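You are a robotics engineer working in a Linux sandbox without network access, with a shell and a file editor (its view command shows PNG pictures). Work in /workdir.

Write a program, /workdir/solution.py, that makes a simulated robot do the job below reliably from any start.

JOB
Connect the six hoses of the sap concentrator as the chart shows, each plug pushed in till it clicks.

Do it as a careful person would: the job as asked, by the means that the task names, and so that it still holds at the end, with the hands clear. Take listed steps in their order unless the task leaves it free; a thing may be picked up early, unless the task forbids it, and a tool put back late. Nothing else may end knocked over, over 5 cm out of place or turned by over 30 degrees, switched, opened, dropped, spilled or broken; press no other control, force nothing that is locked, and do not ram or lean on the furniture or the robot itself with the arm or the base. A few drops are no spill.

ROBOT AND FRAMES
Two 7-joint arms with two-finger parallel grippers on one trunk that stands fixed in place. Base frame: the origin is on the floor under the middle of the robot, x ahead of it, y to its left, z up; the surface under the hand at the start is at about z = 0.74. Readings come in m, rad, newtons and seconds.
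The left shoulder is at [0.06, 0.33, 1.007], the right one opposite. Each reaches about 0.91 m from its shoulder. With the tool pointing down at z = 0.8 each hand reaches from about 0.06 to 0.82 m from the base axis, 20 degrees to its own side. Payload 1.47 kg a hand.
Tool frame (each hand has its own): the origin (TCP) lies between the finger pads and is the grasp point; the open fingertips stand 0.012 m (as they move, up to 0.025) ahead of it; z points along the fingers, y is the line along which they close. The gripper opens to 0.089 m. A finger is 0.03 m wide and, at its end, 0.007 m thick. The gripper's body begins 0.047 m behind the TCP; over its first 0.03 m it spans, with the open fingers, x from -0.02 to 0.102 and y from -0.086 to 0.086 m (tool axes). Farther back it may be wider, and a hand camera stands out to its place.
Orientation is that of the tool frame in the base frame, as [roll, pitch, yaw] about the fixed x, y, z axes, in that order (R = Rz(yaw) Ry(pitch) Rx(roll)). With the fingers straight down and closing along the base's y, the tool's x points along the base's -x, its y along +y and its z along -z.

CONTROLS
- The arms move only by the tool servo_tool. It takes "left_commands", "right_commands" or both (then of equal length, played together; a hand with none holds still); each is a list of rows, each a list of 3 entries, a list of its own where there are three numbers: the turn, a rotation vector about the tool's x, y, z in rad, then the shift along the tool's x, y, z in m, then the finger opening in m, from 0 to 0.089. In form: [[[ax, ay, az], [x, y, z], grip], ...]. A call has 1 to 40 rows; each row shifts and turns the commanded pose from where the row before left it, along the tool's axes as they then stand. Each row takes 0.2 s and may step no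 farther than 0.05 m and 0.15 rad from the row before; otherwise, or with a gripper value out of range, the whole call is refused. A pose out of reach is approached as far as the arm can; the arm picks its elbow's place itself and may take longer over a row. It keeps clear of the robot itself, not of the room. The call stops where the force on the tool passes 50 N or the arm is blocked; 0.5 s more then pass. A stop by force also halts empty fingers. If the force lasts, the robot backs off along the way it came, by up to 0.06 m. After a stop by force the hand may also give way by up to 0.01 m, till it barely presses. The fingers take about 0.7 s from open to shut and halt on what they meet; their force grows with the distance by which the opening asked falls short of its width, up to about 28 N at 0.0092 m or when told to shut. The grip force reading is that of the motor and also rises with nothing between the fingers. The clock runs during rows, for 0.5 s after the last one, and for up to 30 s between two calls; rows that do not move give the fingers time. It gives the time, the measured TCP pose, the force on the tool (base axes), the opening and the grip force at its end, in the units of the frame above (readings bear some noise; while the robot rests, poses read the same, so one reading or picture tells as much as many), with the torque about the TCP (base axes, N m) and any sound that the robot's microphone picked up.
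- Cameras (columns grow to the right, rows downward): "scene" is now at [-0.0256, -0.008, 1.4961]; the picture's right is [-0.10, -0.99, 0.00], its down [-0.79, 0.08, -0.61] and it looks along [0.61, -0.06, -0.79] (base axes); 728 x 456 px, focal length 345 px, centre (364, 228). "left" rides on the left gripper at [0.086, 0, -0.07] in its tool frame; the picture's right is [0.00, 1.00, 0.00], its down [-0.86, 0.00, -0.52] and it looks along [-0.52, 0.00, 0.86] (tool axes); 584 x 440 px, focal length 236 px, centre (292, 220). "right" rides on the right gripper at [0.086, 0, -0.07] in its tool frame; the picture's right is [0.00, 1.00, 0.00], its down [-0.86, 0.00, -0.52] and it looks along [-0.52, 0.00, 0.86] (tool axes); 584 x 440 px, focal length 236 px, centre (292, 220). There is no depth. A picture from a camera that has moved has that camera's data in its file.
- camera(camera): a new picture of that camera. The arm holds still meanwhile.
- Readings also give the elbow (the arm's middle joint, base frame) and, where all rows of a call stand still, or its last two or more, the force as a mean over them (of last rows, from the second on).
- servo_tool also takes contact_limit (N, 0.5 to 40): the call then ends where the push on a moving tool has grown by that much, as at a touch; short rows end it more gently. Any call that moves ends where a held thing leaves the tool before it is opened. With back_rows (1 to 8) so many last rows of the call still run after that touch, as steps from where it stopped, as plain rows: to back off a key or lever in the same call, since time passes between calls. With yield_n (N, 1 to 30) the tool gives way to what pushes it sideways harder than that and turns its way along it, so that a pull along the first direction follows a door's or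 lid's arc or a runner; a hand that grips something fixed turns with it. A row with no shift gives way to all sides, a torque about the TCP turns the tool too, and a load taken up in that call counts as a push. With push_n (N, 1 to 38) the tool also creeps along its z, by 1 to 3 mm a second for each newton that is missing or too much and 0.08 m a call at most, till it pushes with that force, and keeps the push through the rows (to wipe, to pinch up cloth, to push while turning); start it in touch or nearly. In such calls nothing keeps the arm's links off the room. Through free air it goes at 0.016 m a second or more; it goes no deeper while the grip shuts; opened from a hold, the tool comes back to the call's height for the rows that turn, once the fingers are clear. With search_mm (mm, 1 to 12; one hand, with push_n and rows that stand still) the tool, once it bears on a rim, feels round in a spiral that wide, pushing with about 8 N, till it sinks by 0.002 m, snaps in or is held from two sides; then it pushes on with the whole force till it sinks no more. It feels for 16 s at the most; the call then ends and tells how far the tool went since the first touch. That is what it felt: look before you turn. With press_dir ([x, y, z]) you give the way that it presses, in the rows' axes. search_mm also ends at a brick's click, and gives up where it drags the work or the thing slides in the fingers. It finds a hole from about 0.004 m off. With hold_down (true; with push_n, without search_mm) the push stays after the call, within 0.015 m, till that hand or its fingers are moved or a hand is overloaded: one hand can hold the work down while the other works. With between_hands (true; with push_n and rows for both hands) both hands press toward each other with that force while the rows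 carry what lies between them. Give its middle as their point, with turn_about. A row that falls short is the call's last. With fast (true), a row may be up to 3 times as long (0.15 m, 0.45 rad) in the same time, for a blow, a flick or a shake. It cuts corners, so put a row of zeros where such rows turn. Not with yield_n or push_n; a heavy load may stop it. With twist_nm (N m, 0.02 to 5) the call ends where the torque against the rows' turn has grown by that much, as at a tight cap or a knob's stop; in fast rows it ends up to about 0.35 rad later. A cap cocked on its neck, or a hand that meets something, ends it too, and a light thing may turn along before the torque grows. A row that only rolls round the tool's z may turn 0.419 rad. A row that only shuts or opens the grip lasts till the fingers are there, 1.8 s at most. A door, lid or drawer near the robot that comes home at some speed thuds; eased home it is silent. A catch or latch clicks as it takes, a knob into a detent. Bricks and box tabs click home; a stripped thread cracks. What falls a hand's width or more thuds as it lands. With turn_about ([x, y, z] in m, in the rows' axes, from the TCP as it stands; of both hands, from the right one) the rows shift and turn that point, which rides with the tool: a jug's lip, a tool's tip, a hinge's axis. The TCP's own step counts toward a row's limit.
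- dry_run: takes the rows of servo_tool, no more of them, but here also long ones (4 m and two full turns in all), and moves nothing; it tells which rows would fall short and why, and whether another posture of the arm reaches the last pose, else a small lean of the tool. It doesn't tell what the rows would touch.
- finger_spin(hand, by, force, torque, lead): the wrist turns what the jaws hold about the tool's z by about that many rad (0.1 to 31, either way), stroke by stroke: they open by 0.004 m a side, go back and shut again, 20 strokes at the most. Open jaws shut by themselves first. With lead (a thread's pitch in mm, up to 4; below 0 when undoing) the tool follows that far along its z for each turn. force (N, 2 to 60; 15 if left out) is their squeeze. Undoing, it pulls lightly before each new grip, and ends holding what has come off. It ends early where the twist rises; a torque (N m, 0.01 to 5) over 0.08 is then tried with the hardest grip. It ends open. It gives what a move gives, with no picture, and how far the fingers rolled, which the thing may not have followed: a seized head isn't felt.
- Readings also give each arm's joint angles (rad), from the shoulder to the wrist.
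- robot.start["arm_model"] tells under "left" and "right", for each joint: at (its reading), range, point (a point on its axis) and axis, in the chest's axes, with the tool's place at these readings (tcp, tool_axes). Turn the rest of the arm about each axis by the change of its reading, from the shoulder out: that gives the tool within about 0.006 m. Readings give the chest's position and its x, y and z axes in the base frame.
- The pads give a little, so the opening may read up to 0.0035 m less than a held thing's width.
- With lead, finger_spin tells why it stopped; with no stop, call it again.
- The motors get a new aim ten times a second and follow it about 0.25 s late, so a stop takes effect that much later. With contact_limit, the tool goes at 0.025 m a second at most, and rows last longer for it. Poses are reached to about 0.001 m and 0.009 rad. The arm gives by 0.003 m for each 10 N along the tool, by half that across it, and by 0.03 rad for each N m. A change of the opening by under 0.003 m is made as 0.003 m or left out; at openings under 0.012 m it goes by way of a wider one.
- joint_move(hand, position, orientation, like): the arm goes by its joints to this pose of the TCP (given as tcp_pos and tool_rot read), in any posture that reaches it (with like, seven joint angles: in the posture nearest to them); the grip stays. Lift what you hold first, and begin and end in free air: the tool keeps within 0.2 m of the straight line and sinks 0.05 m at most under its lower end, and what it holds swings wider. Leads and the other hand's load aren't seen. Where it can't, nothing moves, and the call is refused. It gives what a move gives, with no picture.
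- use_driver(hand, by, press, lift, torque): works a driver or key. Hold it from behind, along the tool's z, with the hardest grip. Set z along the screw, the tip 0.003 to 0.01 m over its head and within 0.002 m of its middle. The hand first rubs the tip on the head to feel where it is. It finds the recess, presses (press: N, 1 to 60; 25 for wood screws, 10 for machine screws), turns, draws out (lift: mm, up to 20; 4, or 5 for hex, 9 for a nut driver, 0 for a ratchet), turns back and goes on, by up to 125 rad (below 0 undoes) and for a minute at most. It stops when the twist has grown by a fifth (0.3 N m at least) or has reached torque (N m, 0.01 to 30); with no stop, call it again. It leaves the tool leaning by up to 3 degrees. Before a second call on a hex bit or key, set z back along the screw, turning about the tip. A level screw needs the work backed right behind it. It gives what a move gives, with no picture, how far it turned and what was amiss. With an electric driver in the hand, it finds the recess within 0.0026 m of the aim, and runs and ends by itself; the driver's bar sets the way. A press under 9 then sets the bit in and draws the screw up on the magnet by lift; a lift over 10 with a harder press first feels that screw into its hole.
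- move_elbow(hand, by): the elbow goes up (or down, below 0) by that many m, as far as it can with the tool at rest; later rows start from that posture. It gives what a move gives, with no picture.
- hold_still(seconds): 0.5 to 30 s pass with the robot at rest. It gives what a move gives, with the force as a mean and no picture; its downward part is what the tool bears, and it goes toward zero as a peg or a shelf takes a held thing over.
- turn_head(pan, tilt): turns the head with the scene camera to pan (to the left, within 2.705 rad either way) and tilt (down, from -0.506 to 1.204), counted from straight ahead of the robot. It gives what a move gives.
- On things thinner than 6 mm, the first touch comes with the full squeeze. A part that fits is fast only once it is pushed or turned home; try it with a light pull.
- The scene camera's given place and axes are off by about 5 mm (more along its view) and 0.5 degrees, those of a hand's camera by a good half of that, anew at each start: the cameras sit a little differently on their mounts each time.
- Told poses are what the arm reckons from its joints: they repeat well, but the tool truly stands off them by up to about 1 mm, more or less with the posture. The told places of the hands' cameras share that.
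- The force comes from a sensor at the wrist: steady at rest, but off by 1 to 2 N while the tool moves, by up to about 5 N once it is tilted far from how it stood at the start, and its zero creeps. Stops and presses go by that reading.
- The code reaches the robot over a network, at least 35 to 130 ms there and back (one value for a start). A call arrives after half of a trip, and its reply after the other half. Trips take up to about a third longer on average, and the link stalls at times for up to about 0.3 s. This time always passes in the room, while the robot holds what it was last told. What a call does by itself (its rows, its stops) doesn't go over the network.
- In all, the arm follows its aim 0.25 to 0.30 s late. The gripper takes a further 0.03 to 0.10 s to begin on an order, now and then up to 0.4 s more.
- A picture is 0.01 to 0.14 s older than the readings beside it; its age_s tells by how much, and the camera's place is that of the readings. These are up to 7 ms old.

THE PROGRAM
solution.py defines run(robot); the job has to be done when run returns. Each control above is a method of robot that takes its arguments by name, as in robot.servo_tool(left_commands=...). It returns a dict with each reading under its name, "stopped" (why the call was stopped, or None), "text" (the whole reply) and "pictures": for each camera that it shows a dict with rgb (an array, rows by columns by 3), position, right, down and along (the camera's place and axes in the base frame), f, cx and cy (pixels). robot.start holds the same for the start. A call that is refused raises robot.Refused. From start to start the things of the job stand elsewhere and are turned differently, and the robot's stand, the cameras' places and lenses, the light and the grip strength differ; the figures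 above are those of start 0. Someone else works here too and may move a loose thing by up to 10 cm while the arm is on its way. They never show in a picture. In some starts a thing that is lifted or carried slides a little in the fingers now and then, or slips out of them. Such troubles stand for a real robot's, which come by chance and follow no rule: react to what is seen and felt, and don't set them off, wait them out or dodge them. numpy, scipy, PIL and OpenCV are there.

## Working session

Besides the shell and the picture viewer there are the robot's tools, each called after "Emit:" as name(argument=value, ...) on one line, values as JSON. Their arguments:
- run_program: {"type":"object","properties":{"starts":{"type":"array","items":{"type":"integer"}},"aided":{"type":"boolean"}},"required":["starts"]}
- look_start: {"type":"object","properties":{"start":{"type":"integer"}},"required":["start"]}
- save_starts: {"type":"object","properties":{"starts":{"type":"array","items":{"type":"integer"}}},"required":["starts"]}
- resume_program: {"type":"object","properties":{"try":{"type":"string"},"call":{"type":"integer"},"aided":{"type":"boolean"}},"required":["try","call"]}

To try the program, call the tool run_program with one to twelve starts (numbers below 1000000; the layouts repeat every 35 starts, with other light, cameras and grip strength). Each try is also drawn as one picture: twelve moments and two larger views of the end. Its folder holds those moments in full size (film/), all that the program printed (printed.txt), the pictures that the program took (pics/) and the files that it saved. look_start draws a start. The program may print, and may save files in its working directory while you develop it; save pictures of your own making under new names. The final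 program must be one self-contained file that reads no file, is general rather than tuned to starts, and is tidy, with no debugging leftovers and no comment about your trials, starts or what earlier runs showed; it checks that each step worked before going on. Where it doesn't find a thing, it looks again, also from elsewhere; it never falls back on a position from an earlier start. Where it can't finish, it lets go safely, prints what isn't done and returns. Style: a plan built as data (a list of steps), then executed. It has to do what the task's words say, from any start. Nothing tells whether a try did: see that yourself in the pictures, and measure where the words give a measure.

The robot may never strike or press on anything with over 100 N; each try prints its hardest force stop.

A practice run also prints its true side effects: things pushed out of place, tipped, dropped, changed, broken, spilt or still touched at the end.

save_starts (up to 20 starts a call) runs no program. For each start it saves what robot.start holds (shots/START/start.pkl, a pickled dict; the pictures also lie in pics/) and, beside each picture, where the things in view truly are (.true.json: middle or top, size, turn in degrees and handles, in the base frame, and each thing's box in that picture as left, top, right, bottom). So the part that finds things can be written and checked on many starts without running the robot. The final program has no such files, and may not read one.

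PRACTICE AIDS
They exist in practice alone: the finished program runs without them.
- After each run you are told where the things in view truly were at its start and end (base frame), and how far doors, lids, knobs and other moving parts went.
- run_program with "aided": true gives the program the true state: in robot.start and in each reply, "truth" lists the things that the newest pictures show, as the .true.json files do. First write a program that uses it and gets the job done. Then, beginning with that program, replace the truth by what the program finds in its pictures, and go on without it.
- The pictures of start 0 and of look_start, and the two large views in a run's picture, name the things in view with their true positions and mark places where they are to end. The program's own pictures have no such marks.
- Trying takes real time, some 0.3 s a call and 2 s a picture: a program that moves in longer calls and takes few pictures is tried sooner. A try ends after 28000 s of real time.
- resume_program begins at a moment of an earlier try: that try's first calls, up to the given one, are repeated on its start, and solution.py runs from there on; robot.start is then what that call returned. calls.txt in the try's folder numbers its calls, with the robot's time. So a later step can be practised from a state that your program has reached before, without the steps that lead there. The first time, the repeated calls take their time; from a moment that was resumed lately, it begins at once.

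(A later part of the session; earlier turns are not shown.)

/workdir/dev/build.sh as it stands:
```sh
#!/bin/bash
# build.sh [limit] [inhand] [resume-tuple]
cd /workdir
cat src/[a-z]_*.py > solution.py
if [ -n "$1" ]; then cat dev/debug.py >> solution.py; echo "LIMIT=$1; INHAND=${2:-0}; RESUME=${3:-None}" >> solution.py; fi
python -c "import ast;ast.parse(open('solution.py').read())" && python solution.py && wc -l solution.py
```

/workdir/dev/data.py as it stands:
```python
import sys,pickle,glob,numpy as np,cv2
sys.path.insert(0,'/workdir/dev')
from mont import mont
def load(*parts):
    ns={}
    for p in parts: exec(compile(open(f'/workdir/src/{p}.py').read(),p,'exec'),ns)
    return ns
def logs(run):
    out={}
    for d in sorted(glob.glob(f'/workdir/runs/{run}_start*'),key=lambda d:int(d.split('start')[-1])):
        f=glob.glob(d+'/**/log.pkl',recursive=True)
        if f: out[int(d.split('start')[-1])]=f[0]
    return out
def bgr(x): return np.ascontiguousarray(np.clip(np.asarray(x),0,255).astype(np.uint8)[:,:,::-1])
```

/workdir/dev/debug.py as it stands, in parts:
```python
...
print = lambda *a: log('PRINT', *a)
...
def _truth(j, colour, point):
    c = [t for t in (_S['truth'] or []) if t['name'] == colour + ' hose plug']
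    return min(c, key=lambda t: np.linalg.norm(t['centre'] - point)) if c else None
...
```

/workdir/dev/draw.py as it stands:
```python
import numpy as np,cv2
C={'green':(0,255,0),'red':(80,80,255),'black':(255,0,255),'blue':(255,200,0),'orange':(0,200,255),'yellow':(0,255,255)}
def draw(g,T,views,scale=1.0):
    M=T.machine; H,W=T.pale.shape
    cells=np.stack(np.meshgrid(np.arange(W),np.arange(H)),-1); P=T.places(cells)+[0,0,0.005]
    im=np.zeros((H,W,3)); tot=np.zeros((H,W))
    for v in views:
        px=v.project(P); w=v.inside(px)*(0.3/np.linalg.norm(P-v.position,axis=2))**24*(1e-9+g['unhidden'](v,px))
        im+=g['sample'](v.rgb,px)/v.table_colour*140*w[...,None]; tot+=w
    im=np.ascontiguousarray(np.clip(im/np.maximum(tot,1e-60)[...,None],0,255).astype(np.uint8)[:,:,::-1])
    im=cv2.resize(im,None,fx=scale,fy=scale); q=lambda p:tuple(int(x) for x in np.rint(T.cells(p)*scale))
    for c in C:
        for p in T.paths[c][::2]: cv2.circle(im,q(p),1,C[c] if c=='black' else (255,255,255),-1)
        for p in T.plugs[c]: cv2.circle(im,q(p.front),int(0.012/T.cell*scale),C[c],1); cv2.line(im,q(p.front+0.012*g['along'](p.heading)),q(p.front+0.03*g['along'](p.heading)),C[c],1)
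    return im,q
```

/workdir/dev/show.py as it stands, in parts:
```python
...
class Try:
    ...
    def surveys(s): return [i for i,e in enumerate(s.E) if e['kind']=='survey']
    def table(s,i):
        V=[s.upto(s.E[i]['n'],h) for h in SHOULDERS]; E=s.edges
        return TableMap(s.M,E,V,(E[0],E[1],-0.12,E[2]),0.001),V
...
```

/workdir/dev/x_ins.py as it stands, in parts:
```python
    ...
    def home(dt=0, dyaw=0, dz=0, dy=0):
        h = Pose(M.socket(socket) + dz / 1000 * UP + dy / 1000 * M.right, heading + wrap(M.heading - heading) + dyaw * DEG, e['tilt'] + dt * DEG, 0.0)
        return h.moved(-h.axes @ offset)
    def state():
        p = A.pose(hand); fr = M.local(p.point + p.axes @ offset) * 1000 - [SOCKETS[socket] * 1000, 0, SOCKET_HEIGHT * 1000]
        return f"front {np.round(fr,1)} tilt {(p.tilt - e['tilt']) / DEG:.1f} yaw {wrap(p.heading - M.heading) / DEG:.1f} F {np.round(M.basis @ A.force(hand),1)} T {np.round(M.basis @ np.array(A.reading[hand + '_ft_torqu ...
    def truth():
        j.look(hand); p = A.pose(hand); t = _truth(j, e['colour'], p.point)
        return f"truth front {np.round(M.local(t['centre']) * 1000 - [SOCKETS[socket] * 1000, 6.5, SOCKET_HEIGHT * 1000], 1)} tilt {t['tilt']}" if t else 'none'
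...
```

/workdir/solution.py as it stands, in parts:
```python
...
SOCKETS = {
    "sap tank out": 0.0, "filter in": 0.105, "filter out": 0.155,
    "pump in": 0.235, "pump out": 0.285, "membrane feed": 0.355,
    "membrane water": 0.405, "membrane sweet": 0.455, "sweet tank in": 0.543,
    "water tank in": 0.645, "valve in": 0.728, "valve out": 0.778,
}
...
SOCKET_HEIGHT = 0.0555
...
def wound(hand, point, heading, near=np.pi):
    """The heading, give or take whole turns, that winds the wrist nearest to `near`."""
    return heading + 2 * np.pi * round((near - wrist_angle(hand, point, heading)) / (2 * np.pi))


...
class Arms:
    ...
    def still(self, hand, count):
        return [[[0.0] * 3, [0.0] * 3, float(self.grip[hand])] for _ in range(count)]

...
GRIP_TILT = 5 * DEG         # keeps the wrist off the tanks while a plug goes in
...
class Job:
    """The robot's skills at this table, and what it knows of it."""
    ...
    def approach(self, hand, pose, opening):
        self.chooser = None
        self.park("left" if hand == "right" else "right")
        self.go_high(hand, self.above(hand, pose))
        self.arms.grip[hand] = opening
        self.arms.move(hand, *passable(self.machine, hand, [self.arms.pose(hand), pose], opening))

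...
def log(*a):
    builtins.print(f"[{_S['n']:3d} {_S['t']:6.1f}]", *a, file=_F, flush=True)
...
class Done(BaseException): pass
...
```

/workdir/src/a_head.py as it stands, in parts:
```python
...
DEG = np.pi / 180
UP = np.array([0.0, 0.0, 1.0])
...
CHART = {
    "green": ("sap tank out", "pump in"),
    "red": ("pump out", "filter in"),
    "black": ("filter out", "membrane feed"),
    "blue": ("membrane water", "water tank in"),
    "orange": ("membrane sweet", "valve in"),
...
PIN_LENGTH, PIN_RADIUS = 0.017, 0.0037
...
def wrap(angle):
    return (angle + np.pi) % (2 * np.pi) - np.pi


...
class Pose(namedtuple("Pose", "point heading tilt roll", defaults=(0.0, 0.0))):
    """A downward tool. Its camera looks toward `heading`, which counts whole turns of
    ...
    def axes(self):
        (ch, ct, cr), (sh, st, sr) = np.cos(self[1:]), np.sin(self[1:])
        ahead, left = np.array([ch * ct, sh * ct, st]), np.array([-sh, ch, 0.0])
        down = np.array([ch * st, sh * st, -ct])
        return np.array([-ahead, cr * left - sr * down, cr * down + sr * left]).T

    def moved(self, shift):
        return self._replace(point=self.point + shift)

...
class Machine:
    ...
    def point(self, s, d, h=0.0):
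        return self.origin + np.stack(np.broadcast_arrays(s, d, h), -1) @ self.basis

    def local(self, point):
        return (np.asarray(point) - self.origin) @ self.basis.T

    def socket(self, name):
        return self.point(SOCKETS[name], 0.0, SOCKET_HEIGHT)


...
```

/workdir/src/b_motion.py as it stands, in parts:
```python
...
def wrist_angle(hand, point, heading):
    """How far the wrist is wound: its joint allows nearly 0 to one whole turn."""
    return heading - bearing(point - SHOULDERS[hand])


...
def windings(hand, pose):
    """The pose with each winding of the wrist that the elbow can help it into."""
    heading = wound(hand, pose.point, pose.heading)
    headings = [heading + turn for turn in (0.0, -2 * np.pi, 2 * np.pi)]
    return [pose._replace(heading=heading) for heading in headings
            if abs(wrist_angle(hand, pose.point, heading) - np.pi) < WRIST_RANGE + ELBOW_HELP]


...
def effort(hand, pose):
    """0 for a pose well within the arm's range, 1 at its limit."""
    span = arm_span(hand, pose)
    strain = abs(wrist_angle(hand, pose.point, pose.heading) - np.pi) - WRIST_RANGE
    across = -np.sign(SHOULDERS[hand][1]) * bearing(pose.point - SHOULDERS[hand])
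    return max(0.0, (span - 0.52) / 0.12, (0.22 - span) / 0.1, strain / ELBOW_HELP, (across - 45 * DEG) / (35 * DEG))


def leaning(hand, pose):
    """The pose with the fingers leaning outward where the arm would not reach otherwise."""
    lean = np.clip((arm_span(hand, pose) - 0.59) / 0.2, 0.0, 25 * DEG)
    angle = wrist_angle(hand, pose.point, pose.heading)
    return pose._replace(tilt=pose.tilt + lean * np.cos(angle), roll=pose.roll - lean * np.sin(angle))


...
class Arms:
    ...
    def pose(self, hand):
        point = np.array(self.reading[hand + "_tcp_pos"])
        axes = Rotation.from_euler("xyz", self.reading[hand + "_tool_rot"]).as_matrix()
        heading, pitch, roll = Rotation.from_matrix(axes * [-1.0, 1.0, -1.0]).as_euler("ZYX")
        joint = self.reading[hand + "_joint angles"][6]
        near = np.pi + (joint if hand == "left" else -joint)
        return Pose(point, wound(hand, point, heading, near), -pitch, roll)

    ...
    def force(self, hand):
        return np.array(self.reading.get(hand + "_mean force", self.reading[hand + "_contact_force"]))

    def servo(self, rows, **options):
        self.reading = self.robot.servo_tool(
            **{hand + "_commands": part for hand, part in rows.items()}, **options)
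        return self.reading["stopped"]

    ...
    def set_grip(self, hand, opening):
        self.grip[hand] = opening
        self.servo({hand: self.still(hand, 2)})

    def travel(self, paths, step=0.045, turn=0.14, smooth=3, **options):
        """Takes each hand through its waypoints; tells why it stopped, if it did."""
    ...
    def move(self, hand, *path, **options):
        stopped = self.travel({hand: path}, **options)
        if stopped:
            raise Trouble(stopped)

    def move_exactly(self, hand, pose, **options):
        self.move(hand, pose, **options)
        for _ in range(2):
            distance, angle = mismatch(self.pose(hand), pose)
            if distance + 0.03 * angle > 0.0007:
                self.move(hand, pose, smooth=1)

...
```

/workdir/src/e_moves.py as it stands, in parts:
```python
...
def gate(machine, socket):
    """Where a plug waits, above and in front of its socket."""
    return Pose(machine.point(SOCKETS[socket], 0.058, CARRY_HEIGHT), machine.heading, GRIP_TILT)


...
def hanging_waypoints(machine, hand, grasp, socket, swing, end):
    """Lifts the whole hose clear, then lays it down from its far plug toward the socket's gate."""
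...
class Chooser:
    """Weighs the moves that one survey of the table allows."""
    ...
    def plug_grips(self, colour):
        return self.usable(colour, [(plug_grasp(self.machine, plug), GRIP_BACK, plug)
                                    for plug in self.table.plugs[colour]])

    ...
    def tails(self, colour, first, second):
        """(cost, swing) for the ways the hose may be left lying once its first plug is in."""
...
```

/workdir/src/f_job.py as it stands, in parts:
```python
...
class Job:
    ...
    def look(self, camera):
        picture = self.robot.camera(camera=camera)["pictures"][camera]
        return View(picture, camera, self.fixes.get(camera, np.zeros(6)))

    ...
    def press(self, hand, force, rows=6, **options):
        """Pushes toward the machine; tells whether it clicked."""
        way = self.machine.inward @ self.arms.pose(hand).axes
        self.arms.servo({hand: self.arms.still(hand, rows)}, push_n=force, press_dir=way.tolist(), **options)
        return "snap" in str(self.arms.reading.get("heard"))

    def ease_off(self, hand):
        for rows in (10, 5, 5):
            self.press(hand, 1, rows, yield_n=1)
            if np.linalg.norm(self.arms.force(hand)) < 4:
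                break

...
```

```bash
cd /workdir && cat > dev/x_body.py <<'EOF'
def rock(force, amp, yaw=0):
    ax=A.pose(hand).axes; way=M.inward@ax
    shape=np.diff(np.sin(np.arange(13)*np.pi/6)); sh2=np.diff(np.sin(np.arange(13)*np.pi/3))
    rows=[[[0.0,float(amp*DEG*a),float(yaw*DEG*b)],[0.0]*3,0.0] for a,b in zip(shape,sh2)]
    A.servo({hand:rows},push_n=force,press_dir=way.tolist(),turn_about=((M.socket(socket)-A.pose(hand).point)@ax+0.004*way).tolist())
    return 'snap' in str(A.reading.get('heard'))
def plain(force): return j.press(hand,force)
def about(force):
    ax=A.pose(hand).axes
    return j.press(hand,force,yield_n=2,turn_about=((M.socket(socket)-A.pose(hand).point)@ax).tolist())
for name,fn,dt in [('plain',plain,0),('plain',plain,0),('about',about,0),('plain',plain,3),('rock',lambda f:rock(f,3),-3),('rock',lambda f:rock(f,3),3),('about',about,-3),('about',about,3)]:
    h=home(dt); A.move_exactly(hand,h.moved(-0.023*M.inward),step=0.012); P(name,dt,truth())
    j.press(hand,10,yield_n=2); P('  10',state())
    for f in (16,22,28):
        c=fn(f); P(' ',f,state())
        if c: break
    j.ease_off(hand); P('  ',truth())
    A.travel({hand:[A.pose(hand).moved(-0.03*M.inward)]},step=0.003,smooth=1)
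    j.look(hand); p=A.pose(hand); t=_truth(j,e['colour'],p.point); 
    offset[:]=((t['centre']-p.point)@p.axes-[0.0075,0,0])*[1,0,1]; e['tilt']=p.tilt-(t['tilt']-90)*DEG
EOF
```

```text
(no output)
```

Emit:
resume_program(try="runs/016_start3", call=255, aided=true)

```text
start 3: the program ran to its end; ended at 647 s after 90 calls; force stops 0; side effects: sap green hose a is still touched; picture: runs/019_start3/film.png
truly, at the start (base frame, m): green hose middle [0.418, -0.004, 0.744]; green hose plug middle [0.491, 0.17, 0.747], turned -23.0 degrees; green hose plug middle [0.349, -0.179, 0.747], turned -20.0 degrees; red hose middle [0.533, -0.47, 0.744]; red hose plug middle [0.525, -0.282, 0.747], turned 4.0 degrees; red hose plug middle [0.54, -0.659, 0.747], turned 4.0 degrees; black hose middle [0.485, 0.112, 0.744]; black hose plug middle [0.54, 0.293, 0.747], turned -13.0 degrees; black hose plug middle [0.429, -0.068, 0.747], turned -14.0 degrees; blue hose middle [0.408, -0.279, 0.744]; blue hose plug middle [0.479, -0.105, 0.747], turned -21.0 degrees; blue hose plug middle [0.337, -0.454, 0.747], turned -21.0 degrees; orange hose middle [0.605, 0.157, 0.744]; orange hose plug middle [0.656, 0.338, 0.747], turned -13.0 degrees; orange hose plug middle [0.555, -0.025, 0.747], turned -13.0 degrees; yellow hose middle [0.496, -0.35, 0.744]
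truly, at the end (base frame, m): green hose middle [0.573, 0.099, 0.781]; green hose plug middle [0.658, 0.211, 0.795], turned -11.0 degrees; green hose plug middle [0.647, -0.025, 0.796], turned -118.0 degrees; red hose middle [0.567, 0.037, 0.777]; red hose plug middle [0.638, -0.075, 0.796], turned 61.0 degrees; red hose plug middle [0.671, 0.102, 0.796], turned 82.0 degrees; black hose middle [0.484, 0.112, 0.744]; black hose plug middle [0.54, 0.293, 0.747], turned -17.0 degrees; black hose plug middle [0.43, -0.068, 0.747], turned -17.0 degrees; blue hose middle [0.47, -0.371, 0.747]; blue hose plug middle [0.479, -0.184, 0.747], turned -176.0 degrees; blue hose plug middle [0.418, -0.55, 0.747], turned -32.0 degrees; orange hose middle [0.491, -0.352, 0.764]; orange hose plug middle [0.45, -0.529, 0.748], turned 5.0 degrees; orange hose plug middle [0.607, -0.242, 0.796], turned 155.0 degrees; yellow hose middle [0.498, -0.352, 0.744]
  4.7  0.8] tilt -0.9 yaw -0.1 F [-0.7 10.8  2.8] T [-0.19  0.03  0.03]  
  22 front [-0.4  3.6  0.5] tilt -1.3 yaw 0.1 F [-0.5 19.5  3.4] T [-0.38  0.02  0.  ]  
  28 front [-0.1 -1.2  0.5] tilt -0.5 yaw -0.1 F [-0.7 24.7  1.6] T [-0.49  0.03  0.01] snap 
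   truth front [-0.4 -0.2 -0.1] tilt 91
plain 3 truth front [ 0.  24.1 -0.1] tilt 93
  10 front [-0.  10.6 -0.4] tilt 2.5 yaw 0.1 F [-0.9  4.9  1.7] T [-0.07  0.02  0.03]  
  16 front [-0.3  6.6 -0.4] tilt 2.2 yaw 0.2 F [-1.7 12.5  4.3] T [-0.17  0.01  0.05]  
  22 front [-0.1  5.7 -0.3] tilt 1.6 yaw 0.1 F [-1.5 20.7  7.7] T [-0.46 -0.04  0.04]  
  28 front [-0.   5.3 -0.4] tilt 1.4 yaw 0.1 F [-2.  27.5 10. ] T [-0.31  0.02  0.06]  
   truth front [-0.3  5.9 -1.1] tilt 93
rock -3 truth front [ 1.  23.9 -0.1] tilt 87
  10 front [ 0.1 16.1 -0.5] tilt -3.6 yaw -0.2 F [-0.4  7.4  1.9] T [-0.16  0.05  0.  ]  
  16 front [ 0.1 16.  -0.4] tilt -3.8 yaw -0.1 F [-0.7 15.1  3.9] T [-0.19  0.06  0.02]  
  22 front [ 0.2 15.8 -1.5] tilt -4.1 yaw -0.2 F [-0.7 22.   6.1] T [-0.28  0.05 -0.02]  
  28 front [-0.  14.3 -4.8] tilt -4.9 yaw -0.2 F [-1.1 25.5  3.9] T [-0.4   0.03  0.04]  
   truth front [-0.3 17.1  0.9] tilt 94
rock 3 truth front [ 0.  24.1 -1.1] tilt 93
  10 front [-0.1 11.2 -0.3] tilt 2.4 yaw -0.1 F [-0.6  5.   2.2] T [-0.07  0.05  0.  ]  
  16 front [0.  4.5 0.7] tilt 2.3 yaw 0.1 F [-1.  14.9  6.8] T [-0.03  0.09  0.02]  
  22 front [-0.1  3.4  0.2] tilt 2.3 yaw 0.3 F [-1.4 21.3  8.5] T [-0.12  0.02  0.04]  
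  28 front [-0.2 -1.2 -0.4] tilt 1.9 yaw 0.3 F [-1.6 21.   8. ] T [-0.26  0.03  0.03] snap 
   truth front [-0.3  0.8 -0.1] tilt 92
about -3 truth front [ 1.  23.9 -0.1] tilt 87
  10 front [-0.5 12.5  1.4] tilt -2.9 yaw 0.1 F [-0.2  4.8  1.6] T [-0.05  0.05 -0.02]  
  16 front [-0.3  6.7  1. ] tilt -3.4 yaw 0.0 F [-0.  12.4  2.6] T [-0.02  0.02 -0.01]  
  22 front [-0.2  3.9  0.7] tilt -3.4 yaw 0.1 F [-0.5 18.7  2.5] T [-0.33  0.05  0.01]  
  28 front [-0.1 -0.7  0.5] tilt -2.4 yaw 0.1 F [-0.2 25.4  1.4] T [-0.5   0.07 -0.03] snap 
   truth front [-0.3  0.8 -0.1] tilt 91
about 3 truth front [ 0.  24.1 -1.1] tilt 93
  10 front [-0.3 10.6 -0.1] tilt 2.4 yaw 0.2 F [-0.6  5.3  1.7] T [-0.09  0.05  0.  ]  
  16 front [-0.4  5.3 -0. ] tilt 1.9 yaw 0.1 F [-0.6 12.   2.9] T [-0.18  0.04  0.  ]  
  22 front [-0.2  4.  -0. ] tilt 1.6 yaw 0.1 F [-0.7 19.9  3.1] T [-0.33  0.04  0.  ]  
  28 front [-0.2  3.5  0.2] tilt 1.9 yaw 0.0 F [-0.9 26.3  2.1] T [-0.44  0.07  0.  ]  
   truth front [ 0.3  3.7 -1.1] tilt 92
```

```bash
cd /workdir && head -16 runs/019_start3/printed.txt | cut -c1-120; for s in 0 1 2 3 4 5; do awk -v s=$s '/MOVE/{m=$0} /SIGHT/{g=$NF} /INHAND take/{t=$0; tt=$NF} /INHAND gate/{ if ($0 ~ /err/ && (($NF-tt>1)||(tt-$NF>1)||tt!=90) && g!="") {sub(/.*err/,"",t); x=$0; sub(/.*err/,"",x); split(m,a,"MOVE"); print s, substr($0,1,5), substr(a[2],10,44), "| sight",g,"| take",t,"| gate",x}}' runs/016_start$s/log.txt; done | cut -c1-170 | grep -v " 8[0-5]$"; python dev/show.py 016 5 12 12 0.44
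```

```text
plain 0 truth front [-0.3 22.2 -1.1] tilt 93
  10 front [-0.2 13.3 -0.4] tilt -0.6 yaw 0.1 F [-0.5  6.1  2.3] T [-0.05  0.07  0.01]  
  16 front [-0.2  7.9 -0.7] tilt -0.9 yaw 0.0 F [-0.4 11.3  3.4] T [-0.13  0.1   0.  ]  
  22 front [-0.2  7.3 -0.6] tilt -1.5 yaw -0.0 F [-0.6 20.6  7. ] T [-0.45  0.04  0.03]  
  28 front [-0.3  6.7 -1.1] tilt -2.2 yaw 0.0 F [-0.8 27.3 10. ] T [-0.53  0.04  0.03]  
   truth front [-0.3  5.9 -1.1] tilt 93
plain 0 truth front [-0.1 23.1 -0.1] tilt 90
  10 front [-0.4 10.8 -0.1] tilt -0.7 yaw -0.1 F [-0.4  5.4  2. ] T [-0.03  0.08  0.01]  
  16 front [-0.2  4.9 -0.1] tilt -1.1 yaw -0.2 F [-0.6 11.2  3.4] T [-0.14  0.03  0.01]  
  22 front [-0.3  3.6 -0.5] tilt -1.4 yaw -0.2 F [-0.5 20.8  6.8] T [-0.2   0.08  0.  ]  
  28 front [-0.1  2.3 -1.9] tilt -2.1 yaw -0.2 F [-0.9 26.5  8.9] T [-0.59  0.01  0.01]  
   truth front [ 0.5  4.7 -1.1] tilt 92
about 0 truth front [ 0.  24.1 -0.1] tilt 90
  10 front [-0.1 11.1  0.4] tilt -0.4 yaw -0.1 F [-0.7  5.1  2.3] T [-0.   -0.01  0.03]  
  16 front [-0.3  4.7  0.8] tilt -0.9 yaw -0.1 F [-0.7 10.8  2.8] T [-0.19  0.03  0.03]  
  22 front [-0.4  3.6  0.5] tilt -1.3 yaw 0.1 F [-0.5 19.5  3.4] T [-0.38  0.02  0.  ]  
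0 [354  black left cost 0.80 filter out over 0.023 [ | sight 90 | take  [-0.6  0.1  0. ] 90 | gate  [-0.3  0.2  0.3] 92
0 [463  black right cost 0.00 membrane feed over 0.0 | sight 86 | take  [-2.5  0.1  0.6] 86 | gate  [-2.2 -1.5  0. ] 93
0 [528  blue right cost 2.06 membrane water over 0.0 | sight 84 | take  [-0.8 -0.9 -0.5] 84 | gate  [-0.8 -1.1 -0.2] 89
0 [554  blue right cost 1.10 water tank in over 0.02 | sight 90 | take  [ 0.3 -0.4 -0.1] 90 | gate  [-0.5 -1.2  0.3] 96
2 [ 52  green left cost 1.04 sap tank out over 0.023 | sight 90 | take  [-1.3 -0.2 -0.5] 90 | gate  [-0.1  0.4 -1.1] 92
2 [125  blue right cost 1.15 water tank in over 0.02 | sight 90 | take  [ 0.2  0.8 -0.5] 90 | gate  [-1.1  0.6 -1. ] 93
2 [264  orange right cost 0.68 valve in over 0.023 [ | sight 90 | take  [-1.9 -0.1 -0.4] 90 | gate  [-0.2  0.3 -0.1] 93
2 [294  black left cost 0.82 filter out over 0.023 [ | sight 90 | take  [ 0.6  0.8 -0.5] 90 | gate  [ 0.7  0.3 -0.8] 92
3 [255  green left cost 0.41 sap tank out over 0.023 | sight 90 | take  [-1.3 -0.1  0.2] 90 | gate  [-1.5 -0.6  0.8] 93
4 [134  blue left cost 0.04 membrane water over 0.02 | sight 90 | take  [ 0.9 -0.4 -0.7] 90 | gate  [-0.5 -0.2 -0.6] 93
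4 [273  green left cost 2.05 pump in over 0.023 [0.0 | sight 90 | take  [-1.1 -1.4 -0.5] 90 | gate  [-3.6 -0.4 -1.3] 93
```

View /workdir/tmp/m0.png

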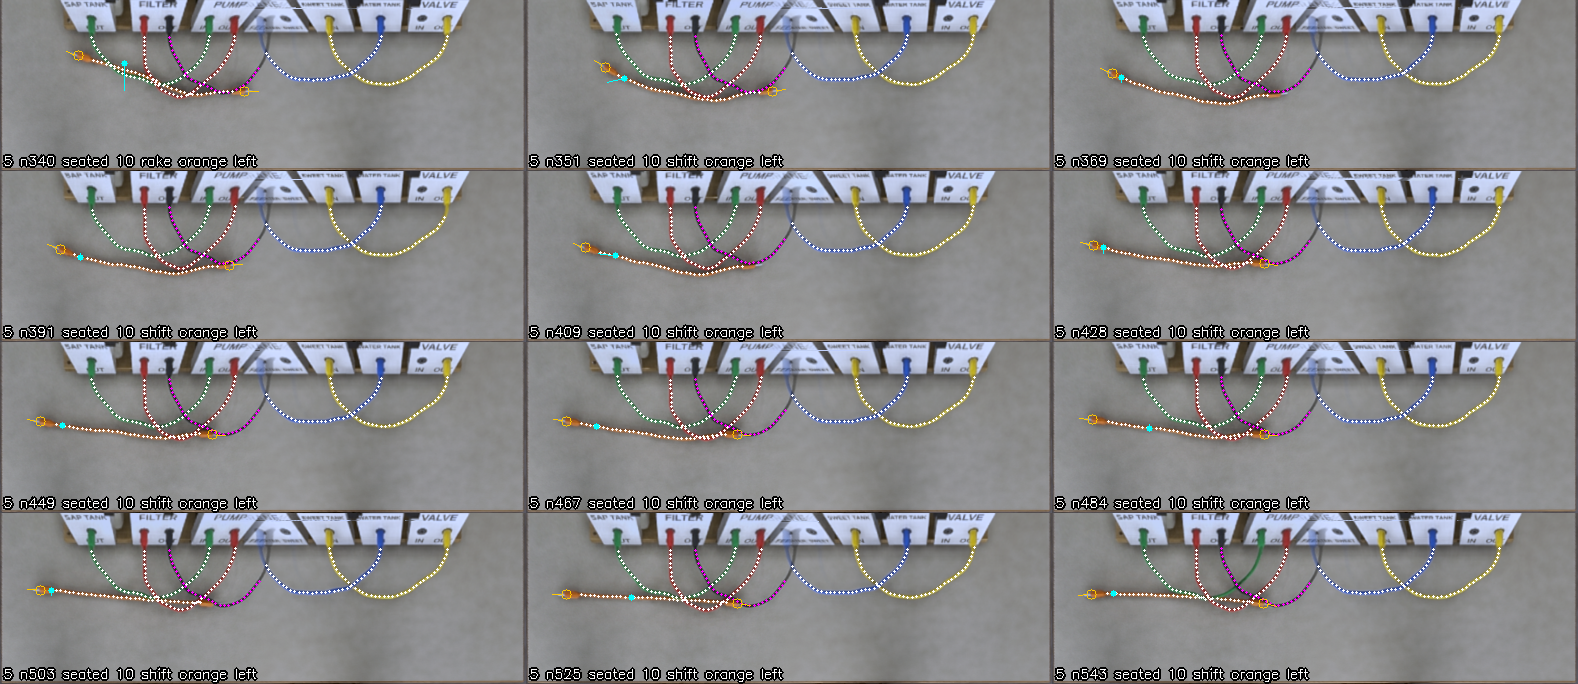

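```bash
cd /workdir && grep -E "MOVE" runs/016_start5/log.txt | sed -n '1,16p' | cut -c1-150; cat > tmp/q1.py <<'EOF'
import sys; sys.path.insert(0,'dev')
from show import *
np.set_printoptions(precision=3,suppress=True)
t=Try('016','5'); i=t.surveys()[15]; T,V=t.table(i); M=t.M
ch=Chooser(M,t.edges,T,t.E[i]['seated'],[])
print(M.origin,M.heading/DEG,t.edges)
gr=ch.plug_grips('orange'); print([(round(c,2),g.hand,M.local(g.pose.point),round(wrist_angle(g.hand,g.pose.point,g.pose.heading)/DEG)) for c,g in gr])
for a,b in itertools.permutations(CHART['orange']):
    tl=ch.tails('orange',a,b); print(a,[(round(c,2),round(s/DEG)) for c,s in tl])
    for c,g in gr:
      for end in windings(g.hand,gate(M,a)):
        for c2,sw in tl:
            w=hanging_waypoints(M,g.hand,g.pose,a,sw,end); print(g.hand,round(sw/DEG),[round(effort(g.hand,leaning(g.hand,p)),2) for p in w])
EOF
python tmp/q1.py
```

```text
[ 25   51.0] MOVE rake orange left cost 0.20 None over 0.065 [0.241 0.023 0.025] w 126 -> [0.241 0.128 0.026] w 135
[ 36   78.1] MOVE plug_in green left cost 0.48 sap tank out over 0.023 [-0.113  0.146  0.027] w 77 -> [-0.     0.058  0.105] w 10
[ 65  126.3] MOVE plug_in green right cost 0.12 pump in over 0.023 [0.259 0.203 0.027] w 205 -> [0.235 0.058 0.105] w 320
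[ 93  179.6] MOVE shift red right cost 0.97 None over 0.055 [0.376 0.143 0.025] w 68 -> [0.376 0.17  0.04 ] w 66
[112  210.2] MOVE plug_in red right cost 1.16 pump out over 0.023 [0.35  0.172 0.027] w 69 -> [0.285 0.058 0.105] w 324
[143  269.6] MOVE plug_in red left cost 0.01 filter in over 0.023 [0.015 0.174 0.027] w 113 -> [0.105 0.058 0.105] w 24
[172  318.6] MOVE plug_in black right cost 0.89 membrane feed over 0.023 [0.418 0.273 0.027] w 229 -> [0.355 0.058 0.105] w 331
[199  370.9] MOVE plug_in black left cost 0.00 filter out over 0.023 [0.106 0.209 0.027] w 144 -> [0.155 0.058 0.105] w 30
[227  420.0] MOVE plug_in yellow right cost 2.30 valve out over 0.023 [0.353 0.24  0.027] w 63 -> [0.778 0.058 0.105] w 24
[256  469.1] MOVE plug_in yellow right cost 0.79 sweet tank in over 0.023 [0.545 0.222 0.027] w 87 -> [0.543 0.058 0.105] w -7
[284  518.5] MOVE plug_in blue right cost 1.10 water tank in over 0.023 [0.879 0.23  0.027] w 298 -> [0.645 0.058 0.105] w 367
[312  575.4] MOVE plug_in blue left cost 0.80 membrane water over 0.023 [0.427 0.265 0.027] w 194 -> [0.405 0.058 0.105] w 51
[340  626.3] MOVE rake orange left cost 1.26 None over 0.080 [0.061 0.066 0.026] w 109 -> [0.061 0.129 0.026] w 112
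[351  651.1] MOVE shift orange left cost 0.96 None over 0.050 [0.001 0.099 0.025] w 76 -> [-0.039  0.11   0.04 ] w 70
[369  681.3] MOVE shift orange left cost 0.61 None over 0.023 [-0.064  0.098  0.027] w 67 -> [-0.064  0.11   0.042] w 67
[391  711.6] MOVE shift orange left cost 0.89 None over 0.050 [-0.04   0.118  0.025] w 78 -> [-0.04  0.11  0.04] w 78
[0.504 0.29  0.741] 3.4388898154119585 (np.float64(-0.22200000000000011), np.float64(0.9720000000000002), np.float64(0.31000000000000016))
[(0.0, 'left', array([-0.065,  0.108,  0.027]), 70)]
membrane sweet [(6.0, -85), (5.26, -77), (4.25, -70), (4.0, -63), (np.float64(4.02), -56), (np.float64(4.02), 56), (4.0, 63), (4.0, 70), (4.01, 77), (4.41, 85)]
left -85 [0.0, 0.0, np.float64(0.24), np.float64(0.13), 0.0, 0.1, 0.37]
left -77 [0.0, 0.0, np.float64(0.19), np.float64(0.07), 0.0, 0.08, 0.37]
left -70 [0.0, 0.0, np.float64(0.12), np.float64(0.01), np.float64(0.03), np.float64(0.07), 0.37]
left -63 [0.0, 0.0, np.float64(0.02), np.float64(0.03), np.float64(0.08), np.float64(0.08), 0.37]
left -56 [0.0, 0.0, np.float64(0.1), np.float64(0.12), np.float64(0.12), np.float64(0.08), 0.37]
left 56 [0.0, 0.0, 1.53, 0.75, 0.47, 0.52, 0.37]
left 63 [0.0, 0.0, 1.68, 0.85, 0.45, 0.51, 0.37]
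left 70 [0.0, 0.0, 1.81, 0.94, 0.45, 0.51, 0.37]
left 77 [0.0, 0.0, 1.92, 1.01, 0.44, 0.51, 0.37]
left 85 [0.0, 0.0, 2.03, 1.07, 0.44, 0.52, 0.37]
valve in [(np.float64(0.95), -85), (np.float64(0.49), -77), (np.float64(0.62), -70), (np.float64(0.79), -63), (np.float64(1.0), -56)]
left -85 [0.0, 0.0, 0.52, 0.48, 0.8, 1.1, 1.47]
left -77 [0.0, 0.0, 0.54, 0.43, 0.77, 1.08, 1.47]
left -70 [0.0, 0.0, 0.55, 0.44, 0.75, 1.06, 1.47]
left -63 [0.0, 0.0, 0.55, np.float64(0.5), 0.73, 1.04, 1.47]
left -56 [0.0, 0.0, np.float64(0.61), np.float64(0.55), 0.73, 1.02, 1.47]
```

```bash
cd /workdir && cat > dev/x_body.py <<'EOF'
def about(force,amp=0,n=6):
    ax=A.pose(hand).axes; way=M.inward@ax
    shape=np.diff(np.sin(np.arange(n+1)*2*np.pi/n))
    rows=[[[0.0,float(amp*DEG*a),0.0],[0.0]*3,0.0] for a in shape]
    A.servo({hand:rows},push_n=force,yield_n=2,press_dir=way.tolist(),turn_about=((M.socket(socket)-A.pose(hand).point)@ax).tolist())
    return 'snap' in str(A.reading.get('heard'))
def short(): 
    s=state().split(); p=A.pose(hand); fr=M.local(p.point + p.axes @ offset)*1000
    return f"{fr[1]:.1f}/{-A.force(hand)@M.inward:.0f}/{(p.tilt-e['tilt'])/DEG:.1f}"+('*' if A.reading.get('heard') else '')+('!' if A.reading['stopped'] else '')
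def refresh():
    j.look(hand); p=A.pose(hand); t=_truth(j,e['colour'],p.point); 
    offset[:]=((t['centre']-p.point)@p.axes-[0.0075,0,0])*[1,0,1]; e['tilt']=p.tilt-(t['tilt']-90)*DEG
refresh()
for amp,dt in [(0,0),(0,6),(0,-2),(3,6),(0,9),(0,-6),(3,-6),(3,0)]:
    h=home(dt,0,0.3); h=h.moved(-UP*PIN_LENGTH*np.sin(dt*DEG)); A.move_exactly(hand,h.moved(-0.023*M.inward),step=0.012); out=f"amp {amp} dt {dt} tool {A.pose(hand).tilt/DEG:.1f}:"
    about(10); out+=' '+short()
    for f in (18,18,26,26,33,33):
        c=about(f,amp,8); out+=f' {f}:'+short()
        if c or A.reading['stopped'] or (A.pose(hand).tilt<2*DEG and M.local(A.pose(hand).point)[1]<0.028): break
    about(1,0,10); P(out,truth())
    A.travel({hand:[A.pose(hand).moved(-0.03*M.inward)]},step=0.003,smooth=1); refresh()
A.set_grip(hand,0.03); A.move(hand,A.pose(hand).moved(0.06*UP-0.02*M.inward)); A.set_grip(hand,0.014)
for tilt in (0,2,4,6):
    p=Pose(M.point(-0.01,0.045,0.076),heading+wrap(M.heading-heading),tilt*DEG); A.move_exactly(hand,p)
    A.travel({hand:[p.moved(0.035*M.inward)]},step=0.002,smooth=1,contact_limit=3); P('tilt',tilt,M.local(A.pose(hand).point),A.reading[hand+'_ft_torque'],A.force(hand)); A.move(hand,p)
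EOF
```

```text
(no output)
```

Emit:
resume_program(try="runs/016_start3", call=255, aided=true)

```text
start 3: the program crashed; ended at 619 s after 62 calls; force stops 1, the hardest at 61 N; side effects: sap green hose a is still touched; picture: runs/020_start3/film.png
truly, at the start (base frame, m): green hose middle [0.418, -0.004, 0.744]; green hose plug middle [0.491, 0.17, 0.747], turned -23.0 degrees; green hose plug middle [0.349, -0.179, 0.747], turned -20.0 degrees; red hose middle [0.533, -0.47, 0.744]; red hose plug middle [0.525, -0.282, 0.747], turned 4.0 degrees; red hose plug middle [0.54, -0.659, 0.747], turned 4.0 degrees; black hose middle [0.485, 0.112, 0.744]; black hose plug middle [0.54, 0.293, 0.747], turned -13.0 degrees; black hose plug middle [0.429, -0.068, 0.747], turned -14.0 degrees; blue hose middle [0.408, -0.279, 0.744]; blue hose plug middle [0.479, -0.105, 0.747], turned -21.0 degrees; blue hose plug middle [0.337, -0.454, 0.747], turned -21.0 degrees; orange hose middle [0.605, 0.157, 0.744]; orange hose plug middle [0.656, 0.338, 0.747], turned -13.0 degrees; orange hose plug middle [0.555, -0.025, 0.747], turned -13.0 degrees; yellow hose middle [0.496, -0.35, 0.744]
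truly, at the end (base frame, m): green hose middle [0.573, 0.1, 0.793]; green hose plug middle [0.658, 0.216, 0.802], turned 144.0 degrees; green hose plug middle [0.647, -0.025, 0.796], turned -118.0 degrees; red hose middle [0.567, 0.037, 0.777]; red hose plug middle [0.638, -0.075, 0.796], turned 60.0 degrees; red hose plug middle [0.671, 0.102, 0.796], turned 82.0 degrees; black hose middle [0.484, 0.112, 0.744]; black hose plug middle [0.54, 0.293, 0.747], turned -18.0 degrees; black hose plug middle [0.43, -0.068, 0.747], turned -17.0 degrees; blue hose middle [0.47, -0.371, 0.747]; blue hose plug middle [0.479, -0.184, 0.747], turned -176.0 degrees; blue hose plug middle [0.418, -0.55, 0.747], turned -32.0 degrees; orange hose middle [0.491, -0.352, 0.764]; orange hose plug middle [0.45, -0.529, 0.748], turned 5.0 degrees; orange hose plug middle [0.607, -0.242, 0.796], turned 155.0 degrees; yellow hose middle [0.498, -0.352, 0.744]
amp 0 dt 0 tool 2.1: 10.7/4/-0.3 18:4.2/14/-0.8 18:4.0/18/-0.0 26:2.9/25/1.3 26:2.2/26/4.2 33:-3.2/29/6.7* truth front [-0.3  0.8 -0.1] tilt 92
amp 0 dt 6 tool 22.0: 13.5/5/6.0 18:9.8/15/4.9 18:9.7/17/5.0 26:9.4/25/5.1 26:9.3/26/6.5 33:8.6/32/8.3 33:8.1/33/11.4 truth front [-0.3  5.9 -1.1] tilt 93
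amp 0 dt -2 tool 35.1: 17.5/7/-2.4 18:17.6/17/-3.0 18:17.5/18/-3.2 26:17.9/25/-3.5 26:17.9/26/-3.1 33:17.7/32/-2.0 33:17.8/33/-0.7 truth front [ 0.5 15.9  0.9] tilt 89
amp 3 dt 6 tool 51.6: 19.0/8/5.9 18:19.0/17/5.5 18:19.0/15/5.4 26:18.3/25/4.9 26:17.7/25/4.8 33:13.3/30/4.0 33:-0.7/22/5.3 truth front [  0.8   6.7 -20.1] tilt 148
amp 0 dt 9 tool 1.8: 11.2/6/8.4 18:10.7/17/8.6 truth front [-0.2 12.  -3.1] tilt 98
Traceback (most recent call last):
  File "solution.py", line 1498, in run
    exec(open('/workdir/dev/x_body.py').read(), {**globals(), **locals()})
    ~~~~^^^^^^^^^^^^^^^^^^^^^^^^^^^^^^^^^^^^^^^^^^^^^^^^^^^^^^^^^^^^^^^^^^
  File "<string>", line 15, in <module>
  File "solution.py", line 296, in move_exactly
    self.move(hand, pose, smooth=1)
    ~~~~~~~~~^^^^^^^^^^^^^^^^^^^^^^
  File "solution.py", line 289, in move
    raise Trouble(stopped)
<run_path>.Trouble: stopped in row 1 (left hand): the force on the tool passed its limit at 61 N (the readings are from after the stop); the commanded pose is now the measured one
```

```bash
cd /workdir && cat > dev/x_body.py <<'EOF'
def bear(force,h,zero,amp=0,n=6):
    now=A.pose(hand); ax=now.axes; way=M.inward@ax
    F=np.array(A.reading[hand+'_contact_force'])-zero; axial=-F@M.inward
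    side=F+axial*M.inward+0.3*(force-max(axial,6))*UP*(force>10 or force<5)
    shift=(0.0003*side)@ax
    turn=Rotation.from_matrix(ax.T@h.axes).as_rotvec()*0.7
    shape=np.diff(np.sin(np.arange(n+1)*2*np.pi/n)); share=np.r_[np.ones(3)/3,np.zeros(n-3)]
    rows=[[(turn*s+[0.0,float(amp*DEG*a),0.0]).tolist(),(shift*s).tolist(),0.0] for a,s in zip(shape,share)]
    A.servo({hand:rows},push_n=force,press_dir=way.tolist(),turn_about=((M.socket(socket)-now.point)@ax).tolist())
    return 'snap' in str(A.reading.get('heard'))
def short(): 
    p=A.pose(hand); fr=M.local(p.point + p.axes @ offset)*1000; F=M.basis@np.array(A.reading[hand+'_contact_force'])
    return f"{fr[1]:.1f}/{F[1]:.0f},{F[2]:.1f}/{(p.tilt-e['tilt'])/DEG:.1f}"+('*' if A.reading.get('heard') else '')+('!' if A.reading['stopped'] else '')
def refresh():
    j.look(hand); p=A.pose(hand); t=_truth(j,e['colour'],p.point); 
    offset[:]=((t['centre']-p.point)@p.axes-[0.0075,0,0])*[1,0,1]; e['tilt']=p.tilt-(t['tilt']-90)*DEG
refresh()
for amp,dt in [(0,3),(0,0),(0,6),(0,-3),(3,6),(3,0),(0,-6),(3,-6)]:
    h=home(dt,0,0.3); h=h.moved(-UP*PIN_LENGTH*np.sin(dt*DEG)); A.move_exactly(hand,h.moved(-0.023*M.inward),step=0.012); out=f"amp {amp} dt {dt} tool {A.pose(hand).tilt/DEG:.1f}:"
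    zero=np.array(A.reading[hand+'_contact_force'])
    bear(8,h,zero); out+=' '+short()
    for f in (12,17,22,27,32,36):
        c=bear(f,h,zero,amp,8 if amp else 6); out+=f' {f}:'+short()
        if c or A.reading['stopped'] or (A.pose(hand).tilt<1*DEG and M.local(A.pose(hand).point)[1]<0.028): break
        if f==12 and M.local(A.pose(hand).point+A.pose(hand).axes@offset)[1]>0.015: break
    bear(1,h,zero,0,10); out+=' 1:'+short(); P(out,truth())
    A.travel({hand:[A.pose(hand).moved(-0.03*M.inward)]},step=0.003,smooth=1); refresh()
A.set_grip(hand,0.03); A.move(hand,A.pose(hand).moved(0.06*UP-0.02*M.inward)); A.set_grip(hand,0.014)
for tilt in (0,2,4,6):
    p=Pose(M.point(-0.01,0.045,0.076),heading+wrap(M.heading-heading),tilt*DEG); A.move_exactly(hand,p)
    A.travel({hand:[p.moved(0.035*M.inward)]},step=0.002,smooth=1,contact_limit=3); P('tilt',tilt,M.local(A.pose(hand).point),A.reading[hand+'_ft_torque'],A.force(hand)); A.move(hand,p)
EOF
```

```text
(no output)
```

Emit:
resume_program(try="runs/016_start3", call=255, aided=true)

```text
start 3: the program crashed; ended at 556 s after 29 calls; force stops 0; side effects: none; picture: runs/021_start3/film.png
truly, at the start (base frame, m): green hose middle [0.418, -0.004, 0.744]; green hose plug middle [0.491, 0.17, 0.747], turned -23.0 degrees; green hose plug middle [0.349, -0.179, 0.747], turned -20.0 degrees; red hose middle [0.533, -0.47, 0.744]; red hose plug middle [0.525, -0.282, 0.747], turned 4.0 degrees; red hose plug middle [0.54, -0.659, 0.747], turned 4.0 degrees; black hose middle [0.485, 0.112, 0.744]; black hose plug middle [0.54, 0.293, 0.747], turned -13.0 degrees; black hose plug middle [0.429, -0.068, 0.747], turned -14.0 degrees; blue hose middle [0.408, -0.279, 0.744]; blue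 hose plug middle [0.479, -0.105, 0.747], turned -21.0 degrees; blue hose plug middle [0.337, -0.454, 0.747], turned -21.0 degrees; orange hose middle [0.605, 0.157, 0.744]; orange hose plug middle [0.656, 0.338, 0.747], turned -13.0 degrees; orange hose plug middle [0.555, -0.025, 0.747], turned -13.0 degrees; yellow hose middle [0.496, -0.35, 0.744]
truly, at the end (base frame, m): green hose middle [0.564, 0.092, 0.761]; green hose plug middle [0.616, 0.254, 0.747], turned -41.0 degrees; green hose plug middle [0.647, -0.025, 0.796], turned -120.0 degrees; red hose middle [0.569, 0.037, 0.772]; red hose plug middle [0.638, -0.075, 0.796], turned 58.0 degrees; red hose plug middle [0.671, 0.102, 0.796], turned 82.0 degrees; black hose middle [0.484, 0.112, 0.744]; black hose plug middle [0.54, 0.293, 0.747], turned -17.0 degrees; black hose plug middle [0.43, -0.068, 0.747], turned -17.0 degrees; blue hose middle [0.47, -0.371, 0.747]; blue hose plug middle [0.479, -0.184, 0.747], turned -176.0 degrees; blue hose plug middle [0.418, -0.55, 0.747], turned -32.0 degrees; orange hose middle [0.491, -0.352, 0.764]; orange hose plug middle [0.45, -0.529, 0.748], turned 5.0 degrees; orange hose plug middle [0.607, -0.242, 0.796], turned 155.0 degrees; yellow hose middle [0.498, -0.352, 0.744]
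amp 0 dt 3 tool 4.7: 10.9/9,4.4/2.8 12:10.1/12,3.6/2.5 17:5.6/17,4.6/2.3 22:4.7/21,4.2/2.1 27:4.0/28,5.2/2.4 32:2.5/32,4.7/2.5 36:0.2/35,3.9/2.1 1:0.3/0,-11.9/4.9 truth front [ 0.5  4.7 -0.1] tilt 90
amp 0 dt 0 tool 13.8: 11.7/7,1.3/-0.5 12:10.4/12,1.4/-0.7 17:9.6/16,4.7/-0.6 22:9.5/24,5.2/-0.6 27:9.2/27,5.6/-0.6 32:-8.3/-0,-0.3/1.9! 1:-11.3/1,0.7/0.7 truth front [-33.8  82.4 -49.1] tilt 90
Traceback (most recent call last):
  File "solution.py", line 1498, in run
    exec(open('/workdir/dev/x_body.py').read(), {**globals(), **locals()})
    ~~~~^^^^^^^^^^^^^^^^^^^^^^^^^^^^^^^^^^^^^^^^^^^^^^^^^^^^^^^^^^^^^^^^^^
  File "<string>", line 19, in <module>
  File "solution.py", line 292, in move_exactly
    self.move(hand, pose, **options)
    ~~~~~~~~~^^^^^^^^^^^^^^^^^^^^^^^
  File "solution.py", line 289, in move
    raise Trouble(stopped)
<run_path>.Trouble: the left hand fell short
```

```bash
cd /workdir && cat > dev/x_stat.py <<'EOF'

def push_home(j, socket):
    A, M = j.arms, j.machine; grip, _ = j.held; hand = grip.hand; colour = grip.colour
    heading = A.pose(hand).heading; heading += wrap(M.heading - heading)
    def centre():
        j.look(hand); return _truth(j, colour, A.pose(hand).point)
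    def bear(force, tilt, amp, n, about, **o):
        now = A.pose(hand); ax = now.axes; way = M.inward @ ax
        turn = Rotation.from_matrix(ax.T @ Pose(now.point, heading, tilt).axes).as_rotvec() * 0.8 * ('yield_n' in o and amp > 0)
        shape = np.diff(np.sin(np.arange(n + 1) * 2 * np.pi / n))
        rows = [[(turn / n + [0.0, float(amp * DEG * a), 0.0]).tolist(), [0.0] * 3, 0.0] for a in shape]
        if about: o['turn_about'] = ((M.socket(socket) - now.point) @ ax + 0.004 * way).tolist()
        A.servo({hand: rows}, push_n=force, press_dir=way.tolist(), **o)
        return 'snap' in str(A.reading.get('heard'))
    V = {'A': lambda f, t: bear(f, t, 0, 6, 0, yield_n=2), 'B': lambda f, t: bear(f, t, 2.5, 12, 1),
         'C': lambda f, t: bear(f, t, 2.5, 12, 1, yield_n=2), 'D': lambda f, t: bear(f, t, 2.5, 12, 0, yield_n=3)}
    offset = j.held.offset; level = GRIP_TILT
    for dt, v in [(0, 'C')] + [(dt, v) for dt in (0, 3, -3, 5) for v in 'ABCD']:
        tilt = level + dt * DEG
        home = Pose(M.socket(socket), heading, tilt); home = home.moved(-home.axes @ offset - UP * PIN_LENGTH * np.sin(dt * DEG))
        A.move_exactly(hand, home.moved(-0.023 * M.inward), step=0.012); t0 = centre()
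        togo = lambda: (home.point - A.pose(hand).point) @ M.inward
        out = f"TRIAL {v} dt {dt} t{t0['tilt']} tool {tilt / DEG:.0f}:"; c = j.press(hand, 10, yield_n=2)
        if togo() > 0.015: j.press(hand, 10, search_mm=6); out += ' search'
        for f in (16, 22, 28, 34, 38):
            if togo() > 0.015: break
            c = V[v](f, tilt); out += f" {f}:{togo() * 1000:.1f}/{(A.pose(hand).tilt - tilt) / DEG:.1f}" + '*' * c + '!' * bool(A.reading['stopped'])
            if c or A.reading['stopped'] or togo() < -0.002: break
        j.ease_off(hand); log(out, 'OK' if c else 'FAIL')
        if togo() > 0.012: raise Done()
        A.set_grip(hand, 0.02); t = centre(); d = M.local(t['centre'])[1] - 0.0075
        level = (8 - [0, 3, -3, 5][min(3, (len([1 for l in open('log.txt') if 'TRIAL' in l]) - 1) // 4)]) * DEG
        offset = np.array([-0.0213, 0, 0.0218]) @ Pose(0, 0, GRIP_TILT).axes.T @ Pose(0, 0, level).axes
        p = Pose(M.point(SOCKETS[socket], max(0.0, d), SOCKET_HEIGHT), heading, level + (t['tilt'] - 90) * DEG); p = p.moved(-p.axes @ offset)
        A.move_exactly(hand, p, smooth=1); A.set_grip(hand, 0.0)
        for _ in range(2):
            A.servo({hand: A.still(hand, 8)}, push_n=26, yield_n=2, press_dir=(-M.inward @ A.pose(hand).axes).tolist())
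            if M.local(A.pose(hand).point)[1] > 0.045: break
        A.travel({hand: [p.moved(-0.03 * M.inward)]}, step=0.006, smooth=1)
        t = centre(); p = A.pose(hand); offset = ((t['centre'] - p.point) @ p.axes - [0.0075, 0, 0]) * [1, 0, 1]; level = p.tilt - (t['tilt'] - 90) * DEG
    raise Done()
Job.push_home = push_home
_plan = make_plan
def make_plan(j):
    if j.machine is None: return _plan(j)
    M, A = j.machine, j.arms
    for hand, s in (('left', 0.0), ('right', 0.645), ('right', 0.543)):
        h = wound(hand, M.point(s, 0.04), M.heading); j.approach(hand, Pose(M.point(s, 0.05, 0.076), h), 0.014); out = f'CLEAR {s}'
        for tilt in (0, 2, 4, 6):
            p = Pose(M.point(s, 0.036, 0.076), h, tilt * DEG); A.move_exactly(hand, p)
            A.travel({hand: [p.moved(0.028 * M.inward)]}, step=0.002, smooth=1, contact_limit=3); out += f" {A.pose(hand).tilt / DEG:.1f}:{M.local(A.pose(hand).point)[1] * 1000:.1f}"; A.move(hand, p)
        log(out)
    return [s for s in _plan(j) if s.colour != 'yellow' or s.action == j.free]
_sp0 = Job.sight_plug
_fit = fit_plug
def fit_plug(plug, views):
    p = _fit(plug, views); return p and p._replace(pitch=0.0)
EOF
dev/build.sh 40 0 && cat dev/x_stat.py >> solution.py && python solution.py
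```

```text
1480 solution.py
```

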